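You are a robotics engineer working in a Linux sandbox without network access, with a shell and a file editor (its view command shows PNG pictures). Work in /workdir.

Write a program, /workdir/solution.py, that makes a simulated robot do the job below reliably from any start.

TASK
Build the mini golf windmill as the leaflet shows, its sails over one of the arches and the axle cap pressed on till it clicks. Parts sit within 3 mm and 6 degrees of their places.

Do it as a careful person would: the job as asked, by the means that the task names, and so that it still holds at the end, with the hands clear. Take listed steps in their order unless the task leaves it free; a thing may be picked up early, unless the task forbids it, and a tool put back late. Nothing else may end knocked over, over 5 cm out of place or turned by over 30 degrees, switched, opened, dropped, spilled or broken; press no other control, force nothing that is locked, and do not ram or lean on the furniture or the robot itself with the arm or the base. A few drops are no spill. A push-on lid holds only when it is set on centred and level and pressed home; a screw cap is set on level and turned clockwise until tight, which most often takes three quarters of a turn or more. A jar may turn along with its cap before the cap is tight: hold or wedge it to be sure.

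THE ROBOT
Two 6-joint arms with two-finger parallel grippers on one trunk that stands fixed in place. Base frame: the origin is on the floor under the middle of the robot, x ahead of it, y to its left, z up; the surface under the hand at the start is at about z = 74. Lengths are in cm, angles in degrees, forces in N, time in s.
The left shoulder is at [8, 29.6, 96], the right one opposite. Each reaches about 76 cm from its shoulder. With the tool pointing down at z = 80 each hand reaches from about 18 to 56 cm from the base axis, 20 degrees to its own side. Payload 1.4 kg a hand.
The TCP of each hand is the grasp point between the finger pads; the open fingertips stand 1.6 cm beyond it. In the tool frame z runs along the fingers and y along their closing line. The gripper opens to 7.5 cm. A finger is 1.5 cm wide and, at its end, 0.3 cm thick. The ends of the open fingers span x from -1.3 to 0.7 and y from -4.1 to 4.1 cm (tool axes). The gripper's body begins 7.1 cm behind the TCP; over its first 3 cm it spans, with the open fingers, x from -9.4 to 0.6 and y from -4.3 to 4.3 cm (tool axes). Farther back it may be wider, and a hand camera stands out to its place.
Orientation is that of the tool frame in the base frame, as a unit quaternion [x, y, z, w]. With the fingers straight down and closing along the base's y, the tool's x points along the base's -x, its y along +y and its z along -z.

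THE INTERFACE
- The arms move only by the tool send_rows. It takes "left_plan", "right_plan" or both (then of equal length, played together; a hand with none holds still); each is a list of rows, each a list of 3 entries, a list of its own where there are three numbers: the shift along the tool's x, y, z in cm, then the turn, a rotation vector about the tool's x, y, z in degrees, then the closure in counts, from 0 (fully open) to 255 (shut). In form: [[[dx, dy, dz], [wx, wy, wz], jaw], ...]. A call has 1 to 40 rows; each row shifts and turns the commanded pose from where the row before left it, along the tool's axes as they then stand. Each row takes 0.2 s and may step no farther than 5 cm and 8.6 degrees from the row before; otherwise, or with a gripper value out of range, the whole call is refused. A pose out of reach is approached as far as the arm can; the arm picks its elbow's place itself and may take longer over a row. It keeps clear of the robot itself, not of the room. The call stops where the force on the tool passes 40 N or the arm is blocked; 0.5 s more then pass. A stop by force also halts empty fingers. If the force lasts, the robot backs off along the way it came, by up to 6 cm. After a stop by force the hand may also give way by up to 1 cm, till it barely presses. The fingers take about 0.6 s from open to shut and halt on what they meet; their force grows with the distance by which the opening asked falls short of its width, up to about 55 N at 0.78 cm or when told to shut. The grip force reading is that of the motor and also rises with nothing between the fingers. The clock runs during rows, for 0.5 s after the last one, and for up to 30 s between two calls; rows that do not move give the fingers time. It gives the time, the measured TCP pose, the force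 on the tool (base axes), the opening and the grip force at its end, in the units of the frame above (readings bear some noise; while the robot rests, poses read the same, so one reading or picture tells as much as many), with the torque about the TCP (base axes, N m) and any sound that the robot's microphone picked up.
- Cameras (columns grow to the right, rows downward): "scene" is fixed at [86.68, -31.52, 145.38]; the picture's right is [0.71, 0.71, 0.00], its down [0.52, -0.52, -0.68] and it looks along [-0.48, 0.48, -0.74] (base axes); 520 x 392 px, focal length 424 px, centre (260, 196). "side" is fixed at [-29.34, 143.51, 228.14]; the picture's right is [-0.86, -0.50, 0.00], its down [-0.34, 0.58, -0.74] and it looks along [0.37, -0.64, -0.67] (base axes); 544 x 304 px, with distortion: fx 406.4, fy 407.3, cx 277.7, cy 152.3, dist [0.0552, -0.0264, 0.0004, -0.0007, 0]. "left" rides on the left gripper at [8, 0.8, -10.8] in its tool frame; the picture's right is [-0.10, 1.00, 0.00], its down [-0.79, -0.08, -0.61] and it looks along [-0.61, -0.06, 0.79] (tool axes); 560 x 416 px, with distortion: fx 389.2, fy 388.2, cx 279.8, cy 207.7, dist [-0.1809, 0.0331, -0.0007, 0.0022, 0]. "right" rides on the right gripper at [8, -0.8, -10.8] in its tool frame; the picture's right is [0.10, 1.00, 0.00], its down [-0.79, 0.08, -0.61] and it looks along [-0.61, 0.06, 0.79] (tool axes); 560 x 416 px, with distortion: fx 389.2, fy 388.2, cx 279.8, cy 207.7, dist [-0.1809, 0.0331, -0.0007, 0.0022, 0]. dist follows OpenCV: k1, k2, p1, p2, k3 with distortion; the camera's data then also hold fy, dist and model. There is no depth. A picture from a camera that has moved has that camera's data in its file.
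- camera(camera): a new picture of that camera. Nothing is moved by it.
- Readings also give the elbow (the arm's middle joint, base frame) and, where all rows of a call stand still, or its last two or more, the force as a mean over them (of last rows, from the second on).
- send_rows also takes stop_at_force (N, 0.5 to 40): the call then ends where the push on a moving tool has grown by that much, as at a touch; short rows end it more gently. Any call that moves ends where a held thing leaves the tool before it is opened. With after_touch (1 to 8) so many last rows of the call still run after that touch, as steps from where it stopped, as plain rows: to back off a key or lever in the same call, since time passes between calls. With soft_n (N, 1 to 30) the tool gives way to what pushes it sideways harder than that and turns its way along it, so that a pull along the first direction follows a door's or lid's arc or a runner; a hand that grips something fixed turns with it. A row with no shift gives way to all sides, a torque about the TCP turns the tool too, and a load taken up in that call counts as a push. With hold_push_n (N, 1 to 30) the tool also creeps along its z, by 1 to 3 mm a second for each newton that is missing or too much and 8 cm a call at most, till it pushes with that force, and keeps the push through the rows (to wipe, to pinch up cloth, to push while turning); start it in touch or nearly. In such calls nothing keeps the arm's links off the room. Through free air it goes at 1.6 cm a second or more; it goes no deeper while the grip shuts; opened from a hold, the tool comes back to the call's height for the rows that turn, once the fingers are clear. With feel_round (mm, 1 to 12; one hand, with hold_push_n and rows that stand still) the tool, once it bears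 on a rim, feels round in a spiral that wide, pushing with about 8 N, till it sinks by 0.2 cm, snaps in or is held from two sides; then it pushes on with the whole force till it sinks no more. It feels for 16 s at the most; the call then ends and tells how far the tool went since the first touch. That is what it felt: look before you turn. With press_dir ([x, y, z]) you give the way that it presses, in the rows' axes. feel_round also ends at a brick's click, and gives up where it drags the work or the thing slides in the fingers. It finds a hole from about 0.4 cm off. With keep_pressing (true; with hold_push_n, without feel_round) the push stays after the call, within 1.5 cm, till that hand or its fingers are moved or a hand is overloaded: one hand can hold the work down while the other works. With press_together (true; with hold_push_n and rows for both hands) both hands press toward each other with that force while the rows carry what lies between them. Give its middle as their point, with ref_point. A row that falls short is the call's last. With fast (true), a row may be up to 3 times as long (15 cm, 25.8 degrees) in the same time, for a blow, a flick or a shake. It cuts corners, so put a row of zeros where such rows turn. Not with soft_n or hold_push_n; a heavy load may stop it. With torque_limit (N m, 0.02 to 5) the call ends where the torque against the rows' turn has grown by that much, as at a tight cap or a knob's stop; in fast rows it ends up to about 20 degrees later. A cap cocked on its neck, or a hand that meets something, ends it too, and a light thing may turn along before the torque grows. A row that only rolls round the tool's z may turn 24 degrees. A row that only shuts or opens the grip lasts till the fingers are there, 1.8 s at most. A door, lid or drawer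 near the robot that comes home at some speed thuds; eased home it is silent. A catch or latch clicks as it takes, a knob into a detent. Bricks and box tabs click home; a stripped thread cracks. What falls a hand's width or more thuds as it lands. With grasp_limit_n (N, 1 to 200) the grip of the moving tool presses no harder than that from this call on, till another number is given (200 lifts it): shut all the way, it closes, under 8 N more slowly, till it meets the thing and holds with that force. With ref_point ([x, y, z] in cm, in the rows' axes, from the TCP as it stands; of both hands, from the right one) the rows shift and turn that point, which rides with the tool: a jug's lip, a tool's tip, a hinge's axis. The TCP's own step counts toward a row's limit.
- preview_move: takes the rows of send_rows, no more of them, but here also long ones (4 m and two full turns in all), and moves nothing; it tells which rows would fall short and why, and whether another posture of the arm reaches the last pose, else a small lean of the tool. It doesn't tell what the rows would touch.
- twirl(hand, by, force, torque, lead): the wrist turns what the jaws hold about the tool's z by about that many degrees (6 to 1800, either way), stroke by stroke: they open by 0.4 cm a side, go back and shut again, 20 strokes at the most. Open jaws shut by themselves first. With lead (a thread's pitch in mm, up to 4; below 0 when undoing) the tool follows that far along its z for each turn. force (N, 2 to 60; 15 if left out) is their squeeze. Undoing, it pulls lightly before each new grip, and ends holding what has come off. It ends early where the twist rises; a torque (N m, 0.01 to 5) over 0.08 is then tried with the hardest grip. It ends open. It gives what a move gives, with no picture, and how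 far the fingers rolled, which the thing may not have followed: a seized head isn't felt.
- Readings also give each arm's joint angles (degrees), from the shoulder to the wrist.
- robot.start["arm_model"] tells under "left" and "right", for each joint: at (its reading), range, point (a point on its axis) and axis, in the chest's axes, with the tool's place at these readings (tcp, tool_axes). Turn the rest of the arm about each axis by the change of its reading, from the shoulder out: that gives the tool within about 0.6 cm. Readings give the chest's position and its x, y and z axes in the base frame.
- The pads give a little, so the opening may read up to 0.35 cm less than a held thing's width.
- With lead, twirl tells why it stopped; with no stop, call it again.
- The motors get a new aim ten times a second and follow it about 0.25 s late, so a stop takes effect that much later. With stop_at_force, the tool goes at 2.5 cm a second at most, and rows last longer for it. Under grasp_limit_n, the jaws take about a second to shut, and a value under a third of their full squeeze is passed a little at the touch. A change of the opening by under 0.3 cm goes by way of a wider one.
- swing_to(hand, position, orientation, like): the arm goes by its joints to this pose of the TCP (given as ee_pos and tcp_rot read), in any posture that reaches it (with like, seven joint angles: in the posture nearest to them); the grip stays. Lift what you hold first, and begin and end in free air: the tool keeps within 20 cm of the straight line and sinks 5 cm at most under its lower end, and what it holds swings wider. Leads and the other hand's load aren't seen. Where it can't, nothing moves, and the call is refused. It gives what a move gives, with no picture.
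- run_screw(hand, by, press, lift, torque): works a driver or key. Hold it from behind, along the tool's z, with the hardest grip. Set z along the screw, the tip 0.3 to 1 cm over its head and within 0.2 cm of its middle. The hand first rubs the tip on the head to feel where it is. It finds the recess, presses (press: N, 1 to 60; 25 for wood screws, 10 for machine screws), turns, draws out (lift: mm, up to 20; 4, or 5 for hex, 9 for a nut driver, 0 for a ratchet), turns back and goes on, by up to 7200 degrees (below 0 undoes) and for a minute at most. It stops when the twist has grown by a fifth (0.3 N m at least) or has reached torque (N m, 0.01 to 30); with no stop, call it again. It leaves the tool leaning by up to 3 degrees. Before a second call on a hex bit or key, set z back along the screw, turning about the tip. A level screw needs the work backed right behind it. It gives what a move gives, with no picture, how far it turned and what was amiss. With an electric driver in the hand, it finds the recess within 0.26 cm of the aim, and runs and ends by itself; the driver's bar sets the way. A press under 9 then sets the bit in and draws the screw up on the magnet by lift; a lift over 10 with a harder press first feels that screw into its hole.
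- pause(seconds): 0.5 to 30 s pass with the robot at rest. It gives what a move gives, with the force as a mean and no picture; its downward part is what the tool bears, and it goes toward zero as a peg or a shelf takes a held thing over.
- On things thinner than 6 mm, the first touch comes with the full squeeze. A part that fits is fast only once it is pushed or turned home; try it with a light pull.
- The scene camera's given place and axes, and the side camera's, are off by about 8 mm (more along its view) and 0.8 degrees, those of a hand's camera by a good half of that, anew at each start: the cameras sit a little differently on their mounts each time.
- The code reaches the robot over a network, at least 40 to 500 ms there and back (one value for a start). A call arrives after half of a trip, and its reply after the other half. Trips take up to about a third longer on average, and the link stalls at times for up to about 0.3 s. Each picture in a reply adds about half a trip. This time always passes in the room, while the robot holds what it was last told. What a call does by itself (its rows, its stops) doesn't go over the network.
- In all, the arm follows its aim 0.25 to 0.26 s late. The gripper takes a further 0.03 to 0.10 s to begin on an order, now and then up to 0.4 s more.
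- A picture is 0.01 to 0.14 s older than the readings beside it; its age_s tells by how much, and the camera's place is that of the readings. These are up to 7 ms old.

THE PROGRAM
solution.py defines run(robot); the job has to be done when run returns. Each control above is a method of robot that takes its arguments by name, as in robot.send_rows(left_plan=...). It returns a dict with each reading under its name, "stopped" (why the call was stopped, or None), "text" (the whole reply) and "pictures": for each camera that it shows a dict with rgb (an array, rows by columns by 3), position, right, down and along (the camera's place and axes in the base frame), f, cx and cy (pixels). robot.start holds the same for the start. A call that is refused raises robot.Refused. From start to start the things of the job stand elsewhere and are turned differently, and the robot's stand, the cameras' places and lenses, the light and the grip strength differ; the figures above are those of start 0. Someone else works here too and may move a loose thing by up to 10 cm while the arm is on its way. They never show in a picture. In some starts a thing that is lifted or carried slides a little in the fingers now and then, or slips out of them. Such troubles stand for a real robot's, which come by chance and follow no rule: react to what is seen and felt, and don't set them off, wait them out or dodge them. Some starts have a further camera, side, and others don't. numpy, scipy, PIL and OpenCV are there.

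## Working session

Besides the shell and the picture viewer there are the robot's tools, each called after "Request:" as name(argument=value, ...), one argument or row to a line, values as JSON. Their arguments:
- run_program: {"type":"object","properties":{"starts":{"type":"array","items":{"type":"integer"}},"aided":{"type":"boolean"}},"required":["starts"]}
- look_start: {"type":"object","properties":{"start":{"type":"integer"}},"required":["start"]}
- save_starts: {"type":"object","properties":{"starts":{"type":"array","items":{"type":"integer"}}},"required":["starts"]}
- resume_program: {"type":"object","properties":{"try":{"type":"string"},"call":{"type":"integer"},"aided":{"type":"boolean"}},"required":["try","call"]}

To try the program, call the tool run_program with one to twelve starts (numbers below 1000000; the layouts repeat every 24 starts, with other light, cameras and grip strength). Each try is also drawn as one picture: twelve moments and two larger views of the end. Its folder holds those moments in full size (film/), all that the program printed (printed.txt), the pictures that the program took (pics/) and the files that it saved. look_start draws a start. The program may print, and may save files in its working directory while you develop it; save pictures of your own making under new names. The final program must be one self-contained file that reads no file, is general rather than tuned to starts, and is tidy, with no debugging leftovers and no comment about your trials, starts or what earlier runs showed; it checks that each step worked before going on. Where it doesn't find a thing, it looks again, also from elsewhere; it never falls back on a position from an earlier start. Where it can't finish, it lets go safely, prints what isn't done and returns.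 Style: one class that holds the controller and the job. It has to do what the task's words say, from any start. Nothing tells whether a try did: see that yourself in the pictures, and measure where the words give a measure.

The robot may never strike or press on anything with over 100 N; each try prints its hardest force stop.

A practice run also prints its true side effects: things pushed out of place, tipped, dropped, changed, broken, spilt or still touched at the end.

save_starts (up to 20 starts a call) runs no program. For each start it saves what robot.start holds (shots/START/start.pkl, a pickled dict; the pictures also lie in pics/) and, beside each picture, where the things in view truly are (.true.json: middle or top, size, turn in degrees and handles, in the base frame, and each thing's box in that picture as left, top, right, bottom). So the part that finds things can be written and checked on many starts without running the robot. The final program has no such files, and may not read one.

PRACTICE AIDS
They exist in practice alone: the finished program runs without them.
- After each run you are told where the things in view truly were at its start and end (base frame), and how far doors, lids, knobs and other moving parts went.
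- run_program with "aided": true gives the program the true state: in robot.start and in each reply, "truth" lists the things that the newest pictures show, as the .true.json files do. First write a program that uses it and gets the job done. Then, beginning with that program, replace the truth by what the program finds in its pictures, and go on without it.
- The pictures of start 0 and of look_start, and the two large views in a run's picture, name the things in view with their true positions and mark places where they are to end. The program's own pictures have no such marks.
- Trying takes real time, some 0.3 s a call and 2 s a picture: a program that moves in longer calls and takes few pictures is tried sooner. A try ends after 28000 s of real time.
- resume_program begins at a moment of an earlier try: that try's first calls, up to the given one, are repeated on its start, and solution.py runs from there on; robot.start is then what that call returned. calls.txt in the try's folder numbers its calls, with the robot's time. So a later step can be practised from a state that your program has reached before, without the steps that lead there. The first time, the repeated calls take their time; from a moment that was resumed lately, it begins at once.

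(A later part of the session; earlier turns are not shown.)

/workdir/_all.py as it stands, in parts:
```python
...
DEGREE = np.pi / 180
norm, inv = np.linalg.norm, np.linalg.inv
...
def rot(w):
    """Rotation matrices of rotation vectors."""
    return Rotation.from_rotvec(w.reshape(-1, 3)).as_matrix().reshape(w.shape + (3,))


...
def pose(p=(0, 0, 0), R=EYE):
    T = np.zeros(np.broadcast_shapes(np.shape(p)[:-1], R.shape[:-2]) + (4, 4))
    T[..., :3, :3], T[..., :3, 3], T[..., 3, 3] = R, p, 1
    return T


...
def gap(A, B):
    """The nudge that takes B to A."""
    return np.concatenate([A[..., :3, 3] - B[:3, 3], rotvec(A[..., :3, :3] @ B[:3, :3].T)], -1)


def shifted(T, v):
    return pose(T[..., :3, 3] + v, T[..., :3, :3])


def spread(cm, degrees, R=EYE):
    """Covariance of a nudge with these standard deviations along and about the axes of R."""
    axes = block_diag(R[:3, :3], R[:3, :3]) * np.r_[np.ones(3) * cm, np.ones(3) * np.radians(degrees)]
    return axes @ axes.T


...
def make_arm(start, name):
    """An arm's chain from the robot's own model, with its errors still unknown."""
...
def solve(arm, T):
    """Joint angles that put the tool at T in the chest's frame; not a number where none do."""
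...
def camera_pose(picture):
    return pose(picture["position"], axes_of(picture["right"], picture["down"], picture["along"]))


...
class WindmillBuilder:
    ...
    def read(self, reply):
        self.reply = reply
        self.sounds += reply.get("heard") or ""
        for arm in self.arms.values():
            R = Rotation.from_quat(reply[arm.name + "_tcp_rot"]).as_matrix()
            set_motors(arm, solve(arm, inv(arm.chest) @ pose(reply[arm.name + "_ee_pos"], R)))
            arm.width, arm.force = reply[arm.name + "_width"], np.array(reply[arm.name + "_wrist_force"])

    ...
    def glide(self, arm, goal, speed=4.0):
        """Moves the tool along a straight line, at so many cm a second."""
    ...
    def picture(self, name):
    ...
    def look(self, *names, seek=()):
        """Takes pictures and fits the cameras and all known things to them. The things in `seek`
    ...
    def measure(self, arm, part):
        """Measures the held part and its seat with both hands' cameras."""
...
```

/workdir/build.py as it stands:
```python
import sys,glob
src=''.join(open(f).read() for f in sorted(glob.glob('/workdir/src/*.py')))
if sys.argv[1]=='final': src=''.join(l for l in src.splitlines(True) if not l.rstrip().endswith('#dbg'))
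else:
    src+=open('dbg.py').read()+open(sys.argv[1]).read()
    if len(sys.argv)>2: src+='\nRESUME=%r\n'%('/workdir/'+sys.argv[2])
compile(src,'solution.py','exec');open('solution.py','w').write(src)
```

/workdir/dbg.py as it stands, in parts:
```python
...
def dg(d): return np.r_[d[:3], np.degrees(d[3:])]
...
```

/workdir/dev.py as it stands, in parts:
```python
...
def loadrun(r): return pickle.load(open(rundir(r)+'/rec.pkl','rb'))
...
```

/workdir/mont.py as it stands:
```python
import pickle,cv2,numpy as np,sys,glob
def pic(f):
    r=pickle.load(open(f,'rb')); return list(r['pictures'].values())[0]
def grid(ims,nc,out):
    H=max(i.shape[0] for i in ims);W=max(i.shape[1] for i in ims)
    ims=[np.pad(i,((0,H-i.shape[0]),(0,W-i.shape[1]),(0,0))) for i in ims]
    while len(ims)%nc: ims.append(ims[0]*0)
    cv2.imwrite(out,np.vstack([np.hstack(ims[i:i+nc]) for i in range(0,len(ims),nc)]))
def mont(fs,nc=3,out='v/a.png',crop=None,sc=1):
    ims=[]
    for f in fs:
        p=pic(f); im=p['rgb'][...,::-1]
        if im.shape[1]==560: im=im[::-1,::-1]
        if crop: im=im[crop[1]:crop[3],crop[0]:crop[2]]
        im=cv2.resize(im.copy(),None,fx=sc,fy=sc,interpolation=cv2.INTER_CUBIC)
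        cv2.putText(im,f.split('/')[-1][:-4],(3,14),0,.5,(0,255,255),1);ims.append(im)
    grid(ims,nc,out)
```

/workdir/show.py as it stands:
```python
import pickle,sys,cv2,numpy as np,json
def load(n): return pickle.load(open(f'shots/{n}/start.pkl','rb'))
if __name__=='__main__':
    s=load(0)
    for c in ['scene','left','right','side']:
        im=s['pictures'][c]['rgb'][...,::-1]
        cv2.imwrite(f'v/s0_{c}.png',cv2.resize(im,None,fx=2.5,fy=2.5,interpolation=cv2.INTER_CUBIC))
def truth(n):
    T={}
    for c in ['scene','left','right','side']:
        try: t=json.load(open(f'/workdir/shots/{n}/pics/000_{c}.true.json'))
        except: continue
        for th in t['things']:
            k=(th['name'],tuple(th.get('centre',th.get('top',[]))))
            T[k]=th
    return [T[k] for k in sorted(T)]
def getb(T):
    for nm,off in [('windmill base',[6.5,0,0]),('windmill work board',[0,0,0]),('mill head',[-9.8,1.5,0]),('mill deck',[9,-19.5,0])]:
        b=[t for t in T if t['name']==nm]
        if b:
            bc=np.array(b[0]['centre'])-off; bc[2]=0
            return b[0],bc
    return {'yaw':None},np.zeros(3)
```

Request:
run_program(
  starts=[1,3,8,9,12,14],
  aided=true,
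)

```text
start 1: the program ran to its end; ended at 104 s after 64 calls; force stops 0; side effects: mill wall2 is still touched; picture: runs/015_start1/film.png
truly, at the start (base frame, cm): plain mill wall middle [47.0, 12.0, 80.0], turned 0.0 degrees; arched mill wall middle [28.5, 9.0, 78.7], turned -90.0 degrees; plain mill wall middle [47.0, 6.0, 80.0], turned 0.0 degrees; arched mill wall middle [34.5, 9.0, 78.7], turned -90.0 degrees; mill deck middle [48.0, -30.5, 76.0], turned -90.0 degrees; tower tube middle [31.4, -2.3, 79.1], turned 89.0 degrees; mill head middle [29.2, -9.5, 78.9], turned -90.0 degrees; cork spacer middle [32.1, -17.8, 75.4], turned 10.0 degrees; sail cross middle [32.5, -30.0, 75.5], turned -90.0 degrees; yellow axle cap middle [24.2, -4.1, 75.2], turned 98.0 degrees; green long-sleeved shirt middle [38.1, 30.1, 76.6], its own corners (two of the hem, then the upper outer ends) [[33.5, 29.5, 74.3], [33.0, 33.9, 74.1], [40.6, 36.2, 75.6], [46.0, 26.5, 74.4]], the middle of its top edge [41.4, 39.9, 74.2], 17% lying open; windmill base middle [45.5, -11.0, 75.5], turned -90.0 degrees; windmill work board middle [39.0, -11.0, 75.5], turned -90.0 degrees; red t-shirt middle [35.2, -53.0, 76.2], its own corners (two of the hem, then the upper outer ends) [[30.1, -55.4, 74.3], [35.6, -52.4, 74.2], [38.4, -59.2, 74.1], [30.8, -41.5, 74.1]], the middle of its top edge [39.7, -49.5, 74.2], 22% lying open; windmill leaflet middle [68.6, -15.5, 87.3], turned -99.0 degrees
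truly, at the end (base frame, cm): plain mill wall middle [47.0, 12.0, 80.0], turned 0.0 degrees; arched mill wall middle [28.5, 9.0, 78.7], turned -90.0 degrees; plain mill wall middle [37.3, -35.6, 99.6], turned -11.0 degrees; arched mill wall middle [34.5, 9.0, 78.7], turned -90.0 degrees; mill deck middle [48.0, -30.5, 76.0], turned -90.0 degrees; tower tube middle [31.4, -2.3, 79.1], turned 89.0 degrees; mill head middle [29.2, -9.5, 78.9], turned -90.0 degrees; cork spacer middle [32.1, -17.8, 75.4], turned 10.0 degrees; sail cross middle [32.5, -30.0, 75.5], turned -90.0 degrees; yellow axle cap middle [24.2, -4.1, 75.2], turned 98.0 degrees; green long-sleeved shirt middle [38.1, 30.1, 76.6], its own corners (two of the hem, then the upper outer ends) [[33.5, 29.5, 74.3], [33.0, 33.9, 74.1], [40.6, 36.2, 75.6], [46.0, 26.5, 74.4]], the middle of its top edge [41.4, 39.9, 74.2], 17% lying open; red t-shirt middle [35.2, -53.0, 76.2], its own corners (two of the hem, then the upper outer ends) [[30.1, -55.4, 74.3], [35.6, -52.4, 74.2], [38.4, -59.2, 74.1], [30.8, -41.5, 74.1]], the middle of its top edge [39.7, -49.5, 74.2], 22% lying open; windmill base middle [45.5, -11.0, 75.5], turned -90.0 degrees; folded t-shirt middle [61.1, -50.0, 77.1], turned -89.0 degrees; folded t-shirt middle [61.0, -50.9, 75.0], turned -91.0 degrees; windmill work board middle [39.0, -11.0, 75.5], turned -90.0 degrees
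first plain wall: the left hand has no place to look from
first plain wall: the left hand has no place to look from
first plain wall: the left hand has no place to look from
first plain wall: the left hand has no place to look from
first plain wall: the left hand has no place to look from
DONE 0 t 103.7 cpu 20

start 3: the program ran to its end; ended at 1029 s after 722 calls; force stops 0; side effects: none; picture: runs/015_start3/film.png
truly, at the start (base frame, cm): plain mill wall middle [52.0, 27.0, 80.0], turned 0.0 degrees; arched mill wall middle [33.5, 24.0, 78.7], turned -90.0 degrees; plain mill wall middle [52.0, 21.0, 80.0], turned 0.0 degrees; arched mill wall middle [39.5, 24.0, 78.7], turned -90.0 degrees; mill deck middle [53.0, -15.5, 76.0], turned -90.0 degrees; tower tube middle [32.9, 37.5, 78.5], turned 59.0 degrees; mill head middle [34.2, 5.5, 78.9], turned -90.0 degrees; cork spacer middle [25.6, -2.3, 74.8], turned 162.0 degrees; sail cross middle [33.2, -16.8, 75.5], turned -2.0 degrees; yellow axle cap middle [35.1, 12.5, 75.2], turned 2.0 degrees; green long-sleeved shirt middle [43.1, 45.1, 76.6], its own corners (two of the hem, then the upper outer ends) [[38.5, 44.5, 74.3], [38.0, 48.9, 74.1], [45.6, 51.2, 75.6], [51.0, 41.5, 74.4]], the middle of its top edge [46.4, 54.9, 74.2], 17% lying open; windmill work board middle [44.0, 4.0, 75.5], turned -90.0 degrees; windmill base middle [50.5, 4.0, 75.5], turned -90.0 degrees; red t-shirt middle [40.2, -38.0, 76.2], its own corners (two of the hem, then the upper outer ends) [[35.1, -40.4, 74.3], [40.6, -37.4, 74.2], [43.4, -44.2, 74.1], [35.8, -26.5, 74.1]], the middle of its top edge [44.7, -34.5, 74.2], 22% lying open
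truly, at the end (base frame, cm): plain mill wall middle [50.6, 7.8, 80.2], turned 0.0 degrees; arched mill wall middle [47.3, 3.9, 80.1], turned -90.0 degrees; plain mill wall middle [50.6, 0.2, 80.2], turned 0.0 degrees; arched mill wall middle [53.7, 4.0, 80.1], turned -90.0 degrees; mill deck middle [50.6, 3.9, 85.3], turned -90.0 degrees; tower tube middle [50.7, 3.9, 89.0], turned -65.0 degrees; mill head middle [48.3, 3.9, 95.3], turned -90.0 degrees; cork spacer middle [47.3, 3.9, 95.4], turned 90.0 degrees; sail cross middle [45.6, 3.9, 95.4], turned -90.0 degrees; yellow axle cap middle [43.9, 3.9, 95.5], turned 90.0 degrees; red t-shirt middle [40.2, -38.0, 76.2], its own corners (two of the hem, then the upper outer ends) [[35.1, -40.4, 74.3], [40.6, -37.4, 74.2], [43.4, -44.2, 74.1], [35.8, -26.5, 74.1]], the middle of its top edge [44.7, -34.5, 74.2], 22% lying open; green long-sleeved shirt middle [43.1, 45.1, 76.6], its own corners (two of the hem, then the upper outer ends) [[38.5, 44.5, 74.3], [38.0, 48.9, 74.1], [45.6, 51.2, 75.6], [51.0, 41.5, 74.4]], the middle of its top edge [46.4, 54.9, 74.2], 17% lying open; windmill work board middle [44.0, 4.0, 75.5], turned -90.0 degrees; folded t-shirt middle [66.1, -35.0, 77.1], turned -89.0 degrees; folded t-shirt middle [66.0, -35.9, 75.0], turned -91.0 degrees; windmill base middle [50.5, 4.0, 75.5], turned -90.0 degrees
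RETRY second plain wall 1.1 [1.22 0.25 0.94]
RETRY second plain wall 1.1 [1.1  0.3  0.51]
RETRY second arched wall 7.5 [7.47 0.25 0.35]
RETRY head 2.0 [2.24 0.45 1.22]
RETRY sails 3.0 [3.21 0.24 0.29]
RETRY cap 1.0 [1.28 0.22 0.56]
SOUND heard: snap
DONE 10 t 1029.1 cpu 43

start 8: the program ran to its end; ended at 209 s after 204 calls; force stops 0; side effects: mill arch2 is still touched; picture: runs/015_start8/film.png
truly, at the start (base frame, cm): plain mill wall middle [52.0, 17.0, 80.0], turned 0.0 degrees; arched mill wall middle [33.5, 14.0, 78.7], turned -90.0 degrees; plain mill wall middle [52.0, 11.0, 80.0], turned 0.0 degrees; arched mill wall middle [39.5, 14.0, 78.7], turned -90.0 degrees; mill deck middle [53.3, -26.3, 76.0], turned 83.0 degrees; tower tube middle [36.6, -11.8, 79.1], turned 153.0 degrees; mill head middle [34.2, -4.5, 78.9], turned -90.0 degrees; cork spacer middle [26.0, -1.6, 74.8], turned -92.0 degrees; sail cross middle [37.5, -25.0, 75.5], turned -90.0 degrees; yellow axle cap middle [25.6, 6.8, 74.6], turned -1.0 degrees; green long-sleeved shirt middle [43.1, 35.1, 76.6], its own corners (two of the hem, then the upper outer ends) [[38.5, 34.5, 74.3], [38.0, 38.9, 74.1], [45.6, 41.2, 75.6], [51.0, 31.5, 74.4]], the middle of its top edge [46.4, 44.9, 74.2], 17% lying open; windmill work board middle [44.0, -6.0, 75.5], turned -90.0 degrees; windmill base middle [50.5, -6.0, 75.5], turned -90.0 degrees; red t-shirt middle [40.2, -48.0, 76.2], its own corners (two of the hem, then the upper outer ends) [[35.1, -50.4, 74.3], [40.6, -47.4, 74.2], [43.4, -54.2, 74.1], [35.8, -36.5, 74.1]], the middle of its top edge [44.7, -44.5, 74.2], 22% lying open; windmill leaflet middle [71.6, -9.9, 87.3], turned -93.0 degrees
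truly, at the end (base frame, cm): plain mill wall middle [50.5, -2.2, 80.2], turned 0.0 degrees; arched mill wall middle [33.5, 14.0, 78.7], turned -90.0 degrees; plain mill wall middle [50.5, -9.8, 80.2], turned 0.0 degrees; arched mill wall middle [35.3, -34.4, 99.7], turned 171.0 degrees; mill deck middle [53.3, -26.3, 76.0], turned 83.0 degrees; tower tube middle [36.6, -11.8, 79.1], turned 153.0 degrees; mill head middle [34.2, -4.5, 78.9], turned -90.0 degrees; cork spacer middle [26.0, -1.6, 74.8], turned -92.0 degrees; sail cross middle [37.5, -25.0, 75.5], turned -90.0 degrees; yellow axle cap middle [25.6, 6.8, 74.6], turned -1.0 degrees; green long-sleeved shirt middle [43.1, 35.1, 76.6], its own corners (two of the hem, then the upper outer ends) [[38.5, 34.5, 74.3], [38.0, 38.9, 74.1], [45.6, 41.2, 75.6], [51.0, 31.5, 74.4]], the middle of its top edge [46.4, 44.9, 74.2], 17% lying open; red t-shirt middle [40.2, -48.0, 76.2], its own corners (two of the hem, then the upper outer ends) [[35.1, -50.4, 74.3], [40.6, -47.4, 74.2], [43.4, -54.2, 74.1], [35.8, -36.5, 74.1]], the middle of its top edge [44.7, -44.5, 74.2], 22% lying open; folded t-shirt middle [66.1, -45.0, 77.1], turned -89.0 degrees; folded t-shirt middle [66.0, -45.9, 75.0], turned -91.0 degrees; windmill base middle [50.5, -6.0, 75.5], turned -90.0 degrees
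RETRY second plain wall 1.1 [1.2  0.24 0.51]
RETRY second plain wall 1.1 [1.09 0.24 0.8 ]
first arched wall: the left hand has no place to look from
first arched wall: the left hand has no place to look from
first arched wall: the left arm has no free way
first arched wall: the left hand has no place to look from
first arched wall: the left hand has no place to look from
DONE 2 t 208.8 cpu 27

start 9: the program ran to its end; ended at 212 s after 171 calls; force stops 0; side effects: mill arch2 is still touched; picture: runs/015_start9/film.png
truly, at the start (base frame, cm): plain mill wall middle [52.0, 22.0, 80.0], turned 0.0 degrees; arched mill wall middle [33.5, 19.0, 78.7], turned -90.0 degrees; plain mill wall middle [52.0, 16.0, 80.0], turned 0.0 degrees; arched mill wall middle [39.5, 19.0, 78.7], turned -90.0 degrees; mill deck middle [53.0, -20.5, 76.0], turned -90.0 degrees; tower tube middle [35.5, 8.5, 79.1], turned -90.0 degrees; mill head middle [34.2, 0.5, 78.9], turned -90.0 degrees; cork spacer middle [26.8, -0.9, 74.8], turned 179.0 degrees; sail cross middle [34.7, -19.6, 75.5], turned -90.0 degrees; yellow axle cap middle [39.4, -7.4, 75.2], turned -135.0 degrees; green long-sleeved shirt middle [43.1, 40.1, 76.6], its own corners (two of the hem, then the upper outer ends) [[38.5, 39.5, 74.3], [38.0, 43.9, 74.1], [45.6, 46.2, 75.6], [51.0, 36.5, 74.4]], the middle of its top edge [46.4, 49.9, 74.2], 17% lying open; windmill base middle [50.5, -1.0, 75.5], turned -90.0 degrees; windmill work board middle [44.0, -1.0, 75.5], turned -90.0 degrees; red t-shirt middle [40.2, -43.0, 76.2], its own corners (two of the hem, then the upper outer ends) [[35.1, -45.4, 74.3], [40.6, -42.4, 74.2], [43.4, -49.2, 74.1], [35.8, -31.5, 74.1]], the middle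 of its top edge [44.7, -39.5, 74.2], 22% lying open
truly, at the end (base frame, cm): plain mill wall middle [50.5, 2.8, 80.2], turned 1.0 degrees; arched mill wall middle [33.5, 19.0, 78.7], turned -90.0 degrees; plain mill wall middle [50.6, -4.8, 80.2], turned 1.0 degrees; arched mill wall middle [32.6, -35.3, 100.5], turned 170.0 degrees; mill deck middle [53.0, -20.5, 76.0], turned -90.0 degrees; tower tube middle [35.5, 8.5, 79.1], turned -90.0 degrees; mill head middle [34.2, 0.5, 78.9], turned -90.0 degrees; cork spacer middle [26.8, -0.9, 74.8], turned 179.0 degrees; sail cross middle [34.7, -19.6, 75.5], turned -90.0 degrees; yellow axle cap middle [39.4, -7.4, 75.2], turned -135.0 degrees; green long-sleeved shirt middle [43.1, 40.1, 76.6], its own corners (two of the hem, then the upper outer ends) [[38.5, 39.5, 74.3], [38.0, 43.9, 74.1], [45.6, 46.2, 75.6], [51.0, 36.5, 74.4]], the middle of its top edge [46.4, 49.9, 74.2], 17% lying open; red t-shirt middle [40.2, -43.0, 76.2], its own corners (two of the hem, then the upper outer ends) [[35.1, -45.4, 74.3], [40.6, -42.4, 74.2], [43.4, -49.2, 74.1], [35.8, -31.5, 74.1]], the middle of its top edge [44.7, -39.5, 74.2], 22% lying open; folded t-shirt middle [66.1, -40.0, 77.1], turned -89.0 degrees; windmill work board middle [44.0, -1.0, 75.5], turned -90.0 degrees; folded t-shirt middle [66.0, -40.9, 75.0], turned -91.0 degrees
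first arched wall: the left hand has no place to look from
first arched wall: the left hand has no place to look from
first arched wall: the left arm has no free way
first arched wall: the left arm has no free way
first arched wall: the left hand has no place to look from
DONE 2 t 212.1 cpu 26

start 12: the program ran to its end; ended at 486 s after 512 calls; force stops 0; side effects: none; picture: runs/015_start12/film.png
truly, at the start (base frame, cm): plain mill wall middle [42.0, 32.0, 80.0], turned 0.0 degrees; arched mill wall middle [23.5, 29.0, 78.7], turned -90.0 degrees; plain mill wall middle [42.0, 26.0, 80.0], turned 0.0 degrees; arched mill wall middle [29.5, 29.0, 78.7], turned -90.0 degrees; mill deck middle [43.0, -10.5, 76.0], turned -90.0 degrees; tower tube middle [23.3, 17.8, 79.1], turned 51.0 degrees; mill head middle [24.2, 10.5, 78.9], turned -90.0 degrees; cork spacer middle [17.2, 17.1, 74.8], turned 174.0 degrees; sail cross middle [27.5, -10.0, 75.5], turned -90.0 degrees; yellow axle cap middle [20.2, 5.0, 75.2], turned 109.0 degrees; windmill base middle [40.5, 9.0, 75.5], turned -90.0 degrees; windmill work board middle [34.0, 9.0, 75.5], turned -90.0 degrees; red t-shirt middle [30.2, -33.0, 76.2], its own corners (two of the hem, then the upper outer ends) [[25.1, -35.3, 74.3], [30.6, -32.4, 74.2], [33.4, -39.2, 74.1], [25.8, -21.5, 74.1]], the middle of its top edge [34.7, -29.5, 74.2], 22% lying open; green long-sleeved shirt middle [33.1, 50.1, 76.6], its own corners (two of the hem, then the upper outer ends) [[28.5, 49.5, 74.3], [28.0, 53.9, 74.1], [35.6, 56.2, 75.6], [41.0, 46.5, 74.4]], the middle of its top edge [36.4, 59.9, 74.2], 17% lying open; windmill leaflet middle [63.9, 10.4, 87.3], turned -97.0 degrees; folded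 t-shirt middle [56.1, -30.0, 77.1], turned -89.0 degrees
truly, at the end (base frame, cm): plain mill wall middle [40.6, 12.8, 80.2], turned 0.0 degrees; arched mill wall middle [37.3, 9.0, 80.1], turned -90.0 degrees; plain mill wall middle [40.5, 5.2, 80.2], turned 0.0 degrees; arched mill wall middle [43.7, 9.0, 80.1], turned -90.0 degrees; mill deck middle [40.6, 9.1, 85.3], turned -90.0 degrees; tower tube middle [40.7, 9.1, 89.0], turned -13.0 degrees; mill head middle [38.4, 9.3, 95.3], turned -92.0 degrees; cork spacer middle [17.2, 17.1, 74.8], turned 174.0 degrees; sail cross middle [27.5, -10.0, 75.5], turned -90.0 degrees; yellow axle cap middle [20.2, 5.0, 75.2], turned 109.0 degrees; red t-shirt middle [30.2, -33.0, 76.2], its own corners (two of the hem, then the upper outer ends) [[25.1, -35.3, 74.3], [30.6, -32.4, 74.2], [33.4, -39.2, 74.1], [25.8, -21.5, 74.1]], the middle of its top edge [34.7, -29.5, 74.2], 22% lying open; green long-sleeved shirt middle [33.1, 50.1, 76.6], its own corners (two of the hem, then the upper outer ends) [[28.5, 49.5, 74.3], [28.0, 53.9, 74.1], [35.6, 56.2, 75.6], [41.0, 46.5, 74.4]], the middle of its top edge [36.4, 59.9, 74.2], 17% lying open; folded t-shirt middle [56.1, -30.0, 77.1], turned -89.0 degrees; folded t-shirt middle [56.0, -30.8, 75.0], turned -91.0 degrees; windmill work board middle [34.0, 9.0, 75.5], turned -90.0 degrees; windmill base middle [40.5, 9.0, 75.5], turned -90.0 degrees
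RETRY second arched wall 7.5 [7.56 0.26 0.54]
RETRY tube 2.2 [2.24 0.39 0.16]
left hand would fall short: row 25 (row 25: the arm would meet the robot's body; short by 0.8 cm and 1.0 degrees; no clear posture reaches the last pose from here; it does with the tool turned by [23.0, 18.0, -9.0] degrees about the base axes)
spacer: the left arm can't go the planned way
left hand would fall short: row 25 (row 25: the arm would meet the robot's body; short by 0.5 cm and 1.0 degrees; no clear posture reaches the last pose from here; it does with the tool turned by [23.0, 18.0, -9.0] degrees about the base axes)
spacer: the left arm can't go the planned way
spacer: the left arm has no free way
left hand would fall short: row 24 (row 24: the arm would meet the robot's body; short by 0.5 cm and 1.0 degrees; no clear posture reaches the last pose from here)
spacer: the left arm can't go the planned way
left hand would fall short: row 25 (row 25: the arm would meet the robot's body; short by 0.7 cm and 1.0 degrees; no clear posture reaches the last pose from here)
spacer: the left arm can't go the planned way
DONE 7 t 486.0 cpu 38

start 14: the program ran to its end; ended at 361 s after 363 calls; force stops 0; side effects: mill arch2 is still touched; picture: runs/015_start14/film.png
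truly, at the start (base frame, cm): plain mill wall middle [47.0, 17.0, 80.0], turned 0.0 degrees; arched mill wall middle [28.5, 14.0, 78.7], turned -90.0 degrees; plain mill wall middle [47.0, 11.0, 80.0], turned 0.0 degrees; arched mill wall middle [34.5, 14.0, 78.7], turned -90.0 degrees; mill deck middle [48.0, -25.5, 76.0], turned -90.0 degrees; tower tube middle [30.5, 3.5, 79.1], turned -90.0 degrees; mill head middle [29.2, -4.5, 78.9], turned -90.0 degrees; cork spacer middle [20.7, -4.1, 74.8], turned 171.0 degrees; sail cross middle [32.5, -25.0, 75.5], turned -90.0 degrees; yellow axle cap middle [21.5, 2.5, 74.6], turned -154.0 degrees; green long-sleeved shirt middle [38.1, 35.1, 76.6], its own corners (two of the hem, then the upper outer ends) [[33.5, 34.5, 74.3], [33.0, 38.9, 74.1], [40.6, 41.2, 75.6], [46.0, 31.5, 74.4]], the middle of its top edge [41.4, 44.9, 74.2], 17% lying open; windmill base middle [45.5, -6.0, 75.5], turned -90.0 degrees; windmill work board middle [39.0, -6.0, 75.5], turned -90.0 degrees; red t-shirt middle [35.2, -48.0, 76.2], its own corners (two of the hem, then the upper outer ends) [[30.1, -50.4, 74.3], [35.6, -47.4, 74.2], [38.4, -54.2, 74.1], [30.8, -36.5, 74.1]], the middle of its top edge [39.7, -44.5, 74.2], 22% lying open; folded t-shirt middle [61.1, -45.0, 77.1], turned -89.0 degrees
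truly, at the end (base frame, cm): plain mill wall middle [45.5, -2.2, 83.8], turned 0.0 degrees; arched mill wall middle [28.5, 14.0, 78.7], turned -90.0 degrees; plain mill wall middle [45.5, -9.8, 80.2], turned 1.0 degrees; arched mill wall middle [48.7, -5.9, 84.2], turned -90.0 degrees; mill deck middle [48.0, -25.5, 76.0], turned -90.0 degrees; tower tube middle [30.5, 3.5, 79.1], turned -90.0 degrees; mill head middle [29.2, -4.5, 78.9], turned -90.0 degrees; sail cross middle [32.5, -25.0, 75.5], turned -90.0 degrees; yellow axle cap middle [21.5, 2.5, 74.6], turned -154.0 degrees; windmill base middle [45.5, -6.0, 75.5], turned -90.0 degrees; windmill work board middle [39.0, -6.0, 75.5], turned -90.0 degrees; windmill leaflet middle [69.8, -3.9, 87.3], turned -89.0 degrees; green long-sleeved shirt middle [38.1, 35.1, 76.6], its own corners (two of the hem, then the upper outer ends) [[33.5, 34.5, 74.3], [33.0, 38.9, 74.1], [40.6, 41.2, 75.6], [46.0, 31.5, 74.4]], the middle of its top edge [41.4, 44.9, 74.2], 17% lying open; folded t-shirt middle [61.1, -45.0, 77.1], turned -89.0 degrees; folded t-shirt middle [61.0, -45.9, 75.0], turned -91.0 degrees
first arched wall: the left hand has no place to look from
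RETRY first arched wall 3.75 [4.02 0.28 0.87]
RETRY first arched wall 3.75 [3.78 0.42 1.16]
RETRY first arched wall 3.75 [3.47 0.18 2.91]
RETRY first arched wall 3.75 [3.54 1.13 2.74]
RETRY first arched wall 3.75 [3.95 0.37 1.82]
first arched wall: the first arched wall doesn't find its way in
first arched wall: no hand can bear on the first arched wall
first arched wall: the right arm has no free way
first arched wall: the right arm has no free way
Traceback (most recent call last):
  File "solution.py", line 1660, in run
    main(b)
    ~~~~^^^
  File "solution.py", line 1667, in main
    b.build()
    ~~~~~~~^^
  File "solution.py", line 1596, in build
    self.withdraw(arm)
    ~~~~~~~~~~~~~^^^^^
  File "solution.py", line 1264, in withdraw
    self.travel(arm, np.radians([arm.side * 10, -5, 100, 62, 0, 0]))
    ~~~~~~~~~~~^^^^^^^^^^^^^^^^^^^^^^^^^^^^^^^^^^^^^^^^^^^^^^^^^^^^^
  File "solution.py", line 1040, in travel
    stops, path = [arm.q] + self.route(arm, goal), []
                            ~~~~~~~~~~^^^^^^^^^^^
  File "solution.py", line 1035, in route
    raise Trouble(f"the {arm.name} arm has no free way")
RuntimeError: the right arm has no free way
```

```bash
cd /workdir && cat > lg.sh <<'E'
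#!/bin/bash
# lg.sh RUN from to pattern
awk -v a=$2 -v b=$3 '$2>=a && $2<=b' $(ls -d /workdir/runs/$1 | tail -1)/log.txt | grep -E "${4:-.}" | sed -E 's/^. +([0-9]+) +[0-9]+ +/\1 /; s/ +/ /g; s/\[ /[/g; s/ \]/]/g; s/(^|[^0-9])0\.([0-9])/\1.\2/g' | cut -c1-${5:-190}
E
chmod +x lg.sh; grep -n "RETRY" runs/015_start14/log.txt | cut -c1-80; ./lg.sh '015_start14' 168 250 'creep|measure|RETRY' | sed 's/first arched wall//; s/slid [^]]*]//'
```

```text
368:0  202    26 RETRY first arched wall 3.75 [4.02 0.28 0.87]
394:0  215    26 RETRY first arched wall 3.75 [3.78 0.42 1.16]
441:0  239    27 RETRY first arched wall 3.75 [3.47 0.18 2.91]
486:0  262    28 RETRY first arched wall 3.75 [3.54 1.13 2.74]
510:0  274    28 RETRY first arched wall 3.75 [3.95 0.37 1.82]
171 measure  .98/209 [.21 -.19 9.76 -.11 -.62 -.7]  est-true [.06 -.18 .05] true [9.8 0. 15.9] tilt 1 yaw -91.0
172 creep [.25 .39 -.88 .47 -.28 .45] lead -.21 [1. -.3 .5]
173 creep [.19 .33 -.65 .17 -.19 .13] lead -.14 [1.1 .8 1.]
174 creep [.08 .19 -.51 -.09 -.06 -.09] lead .01 [-1.7 -1. 1.3]
175 creep [.03 .1 -.28 -.08 -.01 -.25] lead .08 [-.2 .5 1.6]
176 creep [-.03 -.02 .19 -.11 .12 -.13] lead -.11 [1.6 .5 .5]
178 measure  .97/231 [-.04 .34 7.88 1.27 -.11 -.02]  est-true [.04 .06 .06] true [9.6 .2 14.] tilt 1 yaw -90.0
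179 creep [-.07 -.17 -.13 -1.28 .16 .16] lead .09 [-3.5 -2.1 -.8]
180 creep [-.11 -.28 -.11 -1.28 .2 0.] lead .20 [-5.1 -1.9 -.6]
181 creep [-.14 -.15 -.11 -1.03 .26 .11] lead .31 [-.1 .2 .9]
182 creep [.07 .01 .14 -.43 -.12 .02] lead .16 [2.3 -.1 1.3]
184 measure  .96/227 [-.08 -.06 7.6 -.31 -.06 -.06]  est-true [.01 -.05 .07] true [9.6 0. 13.7] tilt 0 yaw -90.0
185 creep [.13 .26 -.51 .45 -.18 -.03] lead .02 [1.1 .1 1.4]
186 creep [.2 .19 -.47 .53 -.25 -.05] lead .14 [-1.1 -1.1 .6]
187 creep [.14 .11 -.26 .35 -.08 -.1] lead .08 [.8 .7 .8]
188 creep [.04 .08 -.17 .19 .07 -.06] lead .14 [-2.4 -.9 1.5]
189 creep [.02 -.02 -.03 .27 .15 -.04] lead .15 [.2 -.7 1.6]
191 measure  .97/229 [-.11 .13 6.99 -.81 -0. .1]  est-true [-.02 .06 .06] true [9.6 .1 13.1] tilt 0 yaw -90.0
192 creep [.03 .21 -1.79 .88 -.27 .18] lead .01 [-.5 .7 1.3]
193 creep [.03 .16 -1.19 .71 -.1 .13] lead -.05 [0. .1 1.4]
194 creep [-.08 .05 -.94 .63 .18 .04] lead .06 [-.8 0. 1.4]
195 creep [-.1 .1 -.57 .55 .06 .17] lead -.01 [-.6 .7 1.4]
196 creep [-.01 -.04 -.25 .46 -0. .06] lead -.03 [.2 .4 .9]
197 creep [-.07 -.05 .08 -.03 .12 .16] lead -.11 [1.4 1. .7]
199 measure  .94/175 [0. .44 4.21 1.17 -.57 .11]  est-true [.06 .04 .08] true [9.6 .3 10.3] tilt 1 yaw -90.0
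200 creep [-.14 -.13 -.05 -1.22 .58 .07] lead -.06 [-2.5 -.8 .1]
202 measure  .97/169 [.01 .28 4.02 .63 -.59 .09]  est-true [.06 -0. -.02] true [9.6 .2 10.2] tilt 1 yaw -90.0
202 RETRY  3.75 [4.02 .28 .87]
205 measure  .99/193 [.03 0. 5.42 .25 -.31 .37]  est-true [0. -.04 .08] true [9.7 0. 11.5] tilt 1 yaw -90.0
206 creep [.09 .13 -.69 -.2 .11 -.38] lead .02 [-.7 0. .5]
207 creep [.2 .14 -.34 .06 -.3 -.39] lead -.03 [-2.5 -1. -.4]
208 creep [.13 .04 -.05 .06 -.3 -.39] lead -.02 [-4.1 -1.4 0.]
210 measure  .93/181 [-.12 -.12 4.51 -.29 .55 .35]  est-true [.01 -.03 .08] true [9.6 -.1 10.6] tilt 1 yaw -90.0
211 creep [0. .04 -.33 .15 -.39 -.34] lead -.07 [1.4 .5 1.1]
212 creep [-.01 .01 -.2 .15 -.23 -.3] lead -.04 [.9 .5 1.7]
213 creep [.01 .01 -.05 .15 -.23 -.3] lead -.04 [1.6 -.3 1.9]
215 measure  .94/164 [-.09 -.41 3.78 .68 .88 .33]  est-true [-.16 -.48 -.26] true [9.8 0. 10.2] tilt 1 yaw -90.0
215 RETRY  3.75 [3.78 .42 1.16]
218 measure  .95/172 [.24 .27 4.96 -1.37 -.23 -.58]  est-true [0. -.16 .02] true [9.9 .5 11.1] tilt 0 yaw -90.0
219 creep [-.2 .18 -.23 1.37 .46 .76] lead .02 [3.9 1.9 .5]
220 creep [-.19 .17 -.07 1.21 .62 .8] lead .10 [1.5 -.3 .5]
222 measure  .89/190 [-.2 -.04 4.57 -1.75 .44 -.06]  est-true [-.08 -.28 .02] true [9.6 .3 10.7] tilt 0 yaw -90.0
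223 creep [.02 .24 -.29 1.46 -.63 .11] lead -.14 [5.5 1.8 .6]
224 creep [.05 .12 -.21 1.14 -.28 .04] lead -.07 [4.9 1.6 .4]
225 creep [.08 .04 -.01 .89 -.34 -.07] lead -.13 [6.3 1.5 .4]
227 measure  .88/180 [-.21 -.01 3.82 -1.51 .18 0.]  est-true [-.12 -.26 -.12] true [9.6 .3 10.1] tilt 1 yaw -90.0
228 creep [-.07 .05 -.51 1.15 .32 .1] lead .04 [5.6 1.9 .5]
229 creep [-.07 .06 -.49 .82 .49 .06] lead .17 [5.6 1.4 2.5]
230 creep [-.12 -.09 -.58 .49 .31 .09] lead .41 [-4.7 -1. .2]
231 creep [-.05 -.09 -.45 .34 .15 .04] lead .45 [2.6 1.8 5.7]
232 creep [-.1 -.15 -.4 -.18 .46 .11] lead .56 [4.7 1.2 5.7]
233 creep [-.08 -.18 -.34 -.25 .38 .09] lead .65 [3.1 1.3 6.1]
234 creep [-.15 -.22 -.26 -.5 .32 -.02] lead .72 [-4. -.9 2.3]
235 creep [-.08 -.14 -.22 -.41 .14 -.24] lead .83 [1.8 2. 5.8]
236 creep [-.09 -.3 -.18 -.93 .29 -.21] lead .94 [2.3 1.2 9.3]
239 measure  .88/170 [-.06 .16 3.47 2.64 -1.22 .12]  est-true [-.15 -.45 -.27] true [9.7 .4 9.9] tilt 1 yaw -90.0
239 RETRY  3.75 [3.47 .18 2.91]
242 measure  .89/184 [.28 .19 5.48 0. -.28 -.36]  est-true [.03 -.01 -.18] true [9.9 .2 11.8] tilt 2 yaw -90.0
243 creep [.09 .17 -.61 .19 -.18 .37] lead -.11 [2.3 .4 .5]
244 creep [.06 .08 -.49 .27 -.06 .24] lead .07 [-.5 -.4 .2]
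245 creep [.06 .07 -.26 .11 -.06 .23] lead .14 [.2 .3 .9]
246 creep [.01 .08 .12 .27 -.06 .23] lead .01 [-.8 -.9 1.5]
248 measure  .91/174 [-.12 -.32 4.41 -1.42 .58 .01]  est-true [-.09 -.46 -.13] true [9.7 .2 10.7] tilt 2 yaw -90.0
249 creep [.09 .38 -.02 1.29 -.34 -.2] lead -.28 [.9 .6 .8]
```

```bash
cd /workdir && ./lg.sh '015_start14' 160 170 'travel' ; ./lg.sh '015_start14' 170 215 'look|measure' | sed 's/first arched wall.*slid//; s/est-true.*//'; cat > t10.py <<'E'
exec(open('dev.py').read())
R=loadrun(sys.argv[1])[0];side=sys.argv[2];arm=make_arm(R[0][2],side)
cmd=None;q0=None
for i,(k,kw,r) in enumerate(R):
    if isinstance(r,str):continue
    if k=='swing_to' and kw['hand']==side: cmd=inv(arm.chest)@pose(kw['position'],Rotation.from_quat(kw['orientation']).as_matrix())
    if k=='send_rows':
        for row in kw.get(side+'_plan',[]): cmd=cmd@pose(row[0],rot(np.radians(row[1])))
    if int(sys.argv[3])<=i<=int(sys.argv[4]):
        if side+'_ee_pos' in r: T=pose(r[side+'_ee_pos'],Rotation.from_quat(r[side+'_tcp_rot']).as_matrix())
        elif side in r.get('pictures',{}): T=camera_pose(r['pictures'][side])@inv(arm.told_mount)
        else: continue
        q=solve(arm,inv(arm.chest)@T)/DEGREE
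        if q0 is None:q0=q;print(q0)
        print(i,k[:4],r.get('t'),solve(arm,cmd)/DEGREE-q0,q-q0)
E
python3 t10.py 015_start14 right 170 215
```

```text
166 travel left 1 23 [-15.59 51.53 61.87 61.2 50.02 84.01] [11.93 12.94 13.29]
168 travel right 3 17 [25.27 47.2 51.99 67.68 -27.94 -61.72] [9.68 .7 18.99]
171 look left .97 of 679 [-.06 -.01 .1 -.19 -.03 .12] #170
171 look right .98 of 529 [-.03 .02 -.07 .07 .01 .01] #171
171 measure  [.05 -.07 -.16 .4 -.2 -.06] 
178 look left .97 of 698 [.01 -.02 -.01 -.02 .04 .01] #177
178 look right .97 of 553 [-0. -.11 -.02 -.03 -.01 -.09] #178
178 measure  [-.25 .01 .17 .12 -1.26 .03] 
184 look left .96 of 680 [-.01 -.02 -.01 -0. .03 .02] #183
184 look right .97 of 563 [.01 -.04 0. .12 -.1 -.04] #184
184 measure  [.13 -.01 -.06 -0. .77 -.02] 
191 look left .97 of 682 [0. -.02 -.02 -.01 .02 -.01] #190
191 look right .98 of 572 [-0. -.02 .01 .1 -.03 .01] #191
191 measure  [-.06 .02 -.05 -.1 .57 .12] 
199 look left .97 of 612 [.01 -.03 -.02 -.01 .04 -.01] #198
199 look right .95 of 643 [-.03 .07 -.05 .01 -0. .12] #199
199 measure  [-.07 -.05 .11 .44 -1.21 -.2] 
202 look left .98 of 603 [-0. -.02 -.01 -0. .02 .01] #201
202 look right .96 of 649 [-.05 .1 .01 .05 -.04 .14] #202
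202 measure  [.06 .03 .01 -.03 .53 -.09] 
205 look left .98 of 630 [-.02 -.02 -.01 -.01 .02 .04] #204
205 look right .97 of 627 [-.04 .04 .02 .07 -.05 .08] #205
205 measure  [.05 -.02 -.06 .05 .08 -.18] 
210 look left .96 of 614 [.01 -.01 0. -.02 -.01 .02] #209
210 look right .97 of 653 [-0. -.04 -.01 -.01 -.05 -.04] #210
210 measure  [.07 0. -.04 -.18 .25 .08] 
215 look left .97 of 598 [-.01 -.03 -.01 -.01 -.01 0.] #214
215 look right .95 of 656 [.05 -.08 .01 .01 -.07 -.1] #215
215 measure  [.47 .15 .04 -.68 -.81 .35] 
[ 25.22  46.23  51.59  69.73 -26.79 -63.98]
171 came None [-0.12  0.15  0.22  0.2  -0.62 -0.76] [0. 0. 0. 0. 0. 0.]
172 send 202.4 [ 0.04  0.06  1.44 -0.73 -0.76 -0.82] [ 0.   -0.1   1.61 -0.42 -0.12 -0.27]
173 send 203.2 [ 0.04  0.13  2.03 -1.48 -0.9  -0.96] [-0.09 -0.13  2.25 -1.06 -0.45 -0.65]
174 send 204.1 [ 0.08  0.17  2.65 -2.23 -0.93 -0.96] [-0.08  0.03  2.33 -1.45 -0.67 -0.84]
175 send 204.9 [ 0.22  0.43  2.88 -2.81 -0.86 -0.78] [ 0.    0.27  2.42 -1.78 -0.66 -0.92]
176 send 205.9 [ 0.3   0.49  3.4  -3.46 -0.79 -0.6 ] [ 0.13  0.23  3.58 -3.15 -0.58 -0.66]
178 came None [ 0.3   0.49  3.4  -3.46 -0.79 -0.6 ] [ 0.27  0.33  3.61 -3.25 -0.56 -0.57]
179 send 207.3 [ 0.22  0.61  3.44 -3.3  -0.44 -0.8 ] [ 0.04  0.25  3.88 -3.44 -0.57 -0.67]
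180 send 208.1 [ 0.31  0.74  3.41 -3.13 -0.06 -0.87] [ 0.14  0.49  3.51 -3.31 -0.57 -0.74]
181 send 208.9 [ 0.32  0.7   3.63 -3.01  0.31 -0.96] [ 0.11  0.49  3.47 -3.23 -0.3  -0.72]
182 send 209.8 [ 0.4   0.67  3.84 -2.95  0.6  -0.99] [ 0.23  0.69  3.55 -2.88  0.08 -0.79]
184 came None [ 0.4   0.67  3.84 -2.95  0.6  -0.99] [ 0.39  0.57  3.68 -3.06  0.18 -0.57]
185 send 211.3 [ 0.39  0.74  4.2  -3.39  0.53 -1.01] [ 0.22  0.65  3.92 -2.98  0.14 -0.86]
186 send 212.1 [ 0.44  0.88  4.32 -3.76  0.48 -0.92] [ 0.34  0.7   3.92 -2.96  0.2  -0.76]
187 send 212.9 [ 0.45  1.04  4.4  -4.11  0.41 -0.88] [ 0.35  0.58  4.64 -3.79  0.11 -0.77]
188 send 213.8 [ 0.44  1.17  4.53 -4.42  0.36 -0.85] [ 0.3   0.53  4.96 -4.28  0.03 -0.77]
189 send 214.7 [ 0.45  1.24  4.74 -4.73  0.32 -0.82] [ 0.45  0.62  5.11 -4.63  0.16 -0.61]
191 came None [ 0.45  1.24  4.74 -4.73  0.32 -0.82] [ 0.56  0.66  5.13 -4.66  0.18 -0.61]
192 send 216.3 [ 0.21  1.13  6.72 -6.64  0.03 -0.98] [ 0.16  0.86  6.46 -5.85  0.11 -0.72]
193 send 217.3 [ 0.24  1.08  8.09 -8.19 -0.21 -0.95] [ 0.16  0.65  8.22 -7.63  0.02 -0.74]
194 send 218.2 [ 0.26  1.11  8.89 -9.16 -0.42 -0.93] [ 0.25  0.68  8.77 -8.48  0.05 -0.76]
195 send 219.0 [  0.21   1.01   9.78 -10.    -0.65  -0.93] [ 0.12  0.85  9.32 -9.15 -0.06 -0.72]
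196 send 219.8 [  0.24   0.89  10.71 -10.88  -0.84  -0.92] [ 0.26  0.9   9.98 -9.87 -0.17 -0.65]
197 send 220.7 [  0.15   0.81  11.45 -11.57  -1.01  -1.  ] [  0.05   0.66  11.26 -11.23  -0.57  -0.66]
199 came None [  0.15   0.81  11.45 -11.57  -1.01  -1.  ] [  0.33   0.81  11.13 -11.28  -0.5   -0.57]
200 send 222.1 [ -0.04   1.02  11.32 -11.18  -0.76  -1.24] [ -0.09   0.81  11.63 -11.68  -0.6   -0.82]
202 came None [ -0.04   1.02  11.32 -11.18  -0.76  -1.24] [  0.08   0.83  11.49 -11.59  -0.5   -0.64]
203 send 224.2 [-0.19  1.59  7.37 -6.92 -0.47 -1.39] [-0.27  1.03  8.08 -7.78 -0.49 -1.15]
205 came None [-0.19  1.59  7.37 -6.92 -0.47 -1.39] [-0.14  1.23  7.62 -7.39 -0.49 -1.  ]
206 send 225.6 [-0.21  1.7   7.84 -7.41 -0.41 -1.29] [-0.32  1.09  8.49 -7.81 -0.58 -1.21]
207 send 226.4 [-0.11  2.07  7.85 -7.85 -0.31 -1.04] [-0.23  1.6   8.32 -7.7  -0.5  -1.15]
208 send 227.2 [-0.06  2.42  7.93 -8.47 -0.25 -0.84] [-0.16  1.96  8.33 -8.11 -0.48 -1.07]
210 came None [-0.06  2.42  7.93 -8.47 -0.25 -0.84] [-0.05  2.07  8.08 -8.01 -0.5  -1.  ]
211 send 228.7 [-0.07  2.33  8.5  -9.23 -0.24 -0.71] [-0.13  2.13  8.53 -8.71 -0.58 -1.07]
212 send 229.5 [-0.03  2.13  9.22 -9.98 -0.19 -0.53] [-0.07  1.97  9.12 -9.33 -0.5  -0.97]
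213 send 230.3 [ -0.01   1.98   9.85 -10.61  -0.18  -0.4 ] [-0.05  1.97  9.47 -9.68 -0.49 -0.94]
215 came None [ -0.01   1.98   9.85 -10.61  -0.18  -0.4 ] [ 0.07  1.94  9.45 -9.78 -0.45 -0.83]
```

```bash
cd /workdir && cat > m6.py <<'E'
def main(b):
    arm = b.arms["right"]; p = arm.held
    b.measure(arm, p); b.measure(arm, p); T0 = arm.tool; q0 = arm.motors; P0 = p.T
    for k in range(6):
        b.glide(arm, shifted(arm.tool, [-0.3 * Z, -0.3 * Z, 0.3 * Y][k % 3]))
        b.log("STEP", b.reply["t"], (arm.command - q0) / DEGREE, (arm.motors - q0) / DEGREE, dg(gap(arm.tool, T0)), arm.force)
        for i in range(7):
            if k < 3:
                b.picture("right"); b.log("  pic", (arm.motors - q0) / DEGREE, dg(gap(arm.tool, T0)))
            else:
                p.cov = spread(0.3, 2); b.look("left", seek=[p]); b.log("  see", dg(gap(p.T, P0)))
        b.read(b.robot.pause(seconds=0.5)); b.log("  pause", b.reply["t"], (arm.motors - q0) / DEGREE, dg(gap(arm.tool, T0)), arm.force)
E
grep STATE runs/015_start14/log.txt | sed -n 6,8p; python3 build.py m6.py runs/015_start14/state_first_arched_wall.pkl; ls -la runs/015_start14/*.pkl | awk '{print $5,$9}'
```

```text
1  164    24 STATE trouble 164 call 164 t 189.6
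1  169    24 STATE first arched wall call 169 t 201.0
1  277    29 STATE trouble 277 call 277 t 273.4
78345870 runs/015_start14/rec.pkl
140142 runs/015_start14/state_first_arched_wall.pkl
116273 runs/015_start14/state_first_plain_wall.pkl
32477 runs/015_start14/state_first_plain_wall_done.pkl
116273 runs/015_start14/state_second_plain_wall.pkl
32477 runs/015_start14/state_second_plain_wall_done.pkl
32317 runs/015_start14/state_survey.pkl
140142 runs/015_start14/state_trouble_164.pkl
140194 runs/015_start14/state_trouble_277.pkl
32636 runs/015_start14/state_trouble_338.pkl
140141 runs/015_start14/state_trouble_358.pkl
140141 runs/015_start14/state_trouble_361.pkl
```

Request:
resume_program(
  try="015_start14",
  call=169,
)

```text
start 14: the program ran to its end; ended at 225 s after 58 calls; force stops 0; side effects: mill arch2 is still touched; picture: runs/016_start14/film.png
truly, at the start (base frame, cm): plain mill wall middle [47.0, 17.0, 80.0], turned 0.0 degrees; arched mill wall middle [28.5, 14.0, 78.7], turned -90.0 degrees; plain mill wall middle [47.0, 11.0, 80.0], turned 0.0 degrees; arched mill wall middle [34.5, 14.0, 78.7], turned -90.0 degrees; mill deck middle [48.0, -25.5, 76.0], turned -90.0 degrees; tower tube middle [30.5, 3.5, 79.1], turned -90.0 degrees; mill head middle [29.2, -4.5, 78.9], turned -90.0 degrees; cork spacer middle [20.7, -4.1, 74.8], turned 171.0 degrees; sail cross middle [32.5, -25.0, 75.5], turned -90.0 degrees; yellow axle cap middle [21.5, 2.5, 74.6], turned -154.0 degrees; green long-sleeved shirt middle [38.1, 35.1, 76.6], its own corners (two of the hem, then the upper outer ends) [[33.5, 34.5, 74.3], [33.0, 38.9, 74.1], [40.6, 41.2, 75.6], [46.0, 31.5, 74.4]], the middle of its top edge [41.4, 44.9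, 74.2], 17% lying open; windmill base middle [45.5, -6.0, 75.5], turned -90.0 degrees; windmill work board middle [39.0, -6.0, 75.5], turned -90.0 degrees; red t-shirt middle [35.2, -48.0, 76.2], its own corners (two of the hem, then the upper outer ends) [[30.1, -50.4, 74.3], [35.6, -47.4, 74.2], [38.4, -54.2, 74.1], [30.8, -36.5, 74.1]], the middle of its top edge [39.7, -44.5, 74.2], 22% lying open; folded t-shirt middle [61.1, -45.0, 77.1], turned -89.0 degrees
truly, at the end (base frame, cm): plain mill wall middle [45.6, -2.2, 80.2], turned 1.0 degrees; arched mill wall middle [28.5, 14.0, 78.7], turned -90.0 degrees; plain mill wall middle [45.5, -9.8, 80.2], turned 1.0 degrees; arched mill wall middle [48.6, -5.8, 88.6], turned -90.0 degrees; mill deck middle [48.0, -25.5, 76.0], turned -90.0 degrees; tower tube middle [30.5, 3.5, 79.1], turned -90.0 degrees; mill head middle [29.2, -4.5, 78.9], turned -90.0 degrees; cork spacer middle [20.7, -4.1, 74.8], turned 171.0 degrees; sail cross middle [32.5, -25.0, 75.5], turned -90.0 degrees; yellow axle cap middle [21.5, 2.5, 74.6], turned -154.0 degrees; windmill base middle [45.5, -6.0, 75.5], turned -90.0 degrees; windmill work board middle [39.0, -6.0, 75.5], turned -90.0 degrees; windmill leaflet middle [69.8, -3.9, 87.3], turned -89.0 degrees; green long-sleeved shirt middle [38.1, 35.1, 76.6], its own corners (two of the hem, then the upper outer ends) [[33.5, 34.5, 74.3], [33.0, 38.9, 74.1], [40.6, 41.2, 75.6], [46.0, 31.5, 74.4]], the middle of its top edge [41.4, 44.9, 74.2], 17% lying open; folded t-shirt middle [61.1, -45.0, 77.1], turned -89.0 degrees
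```

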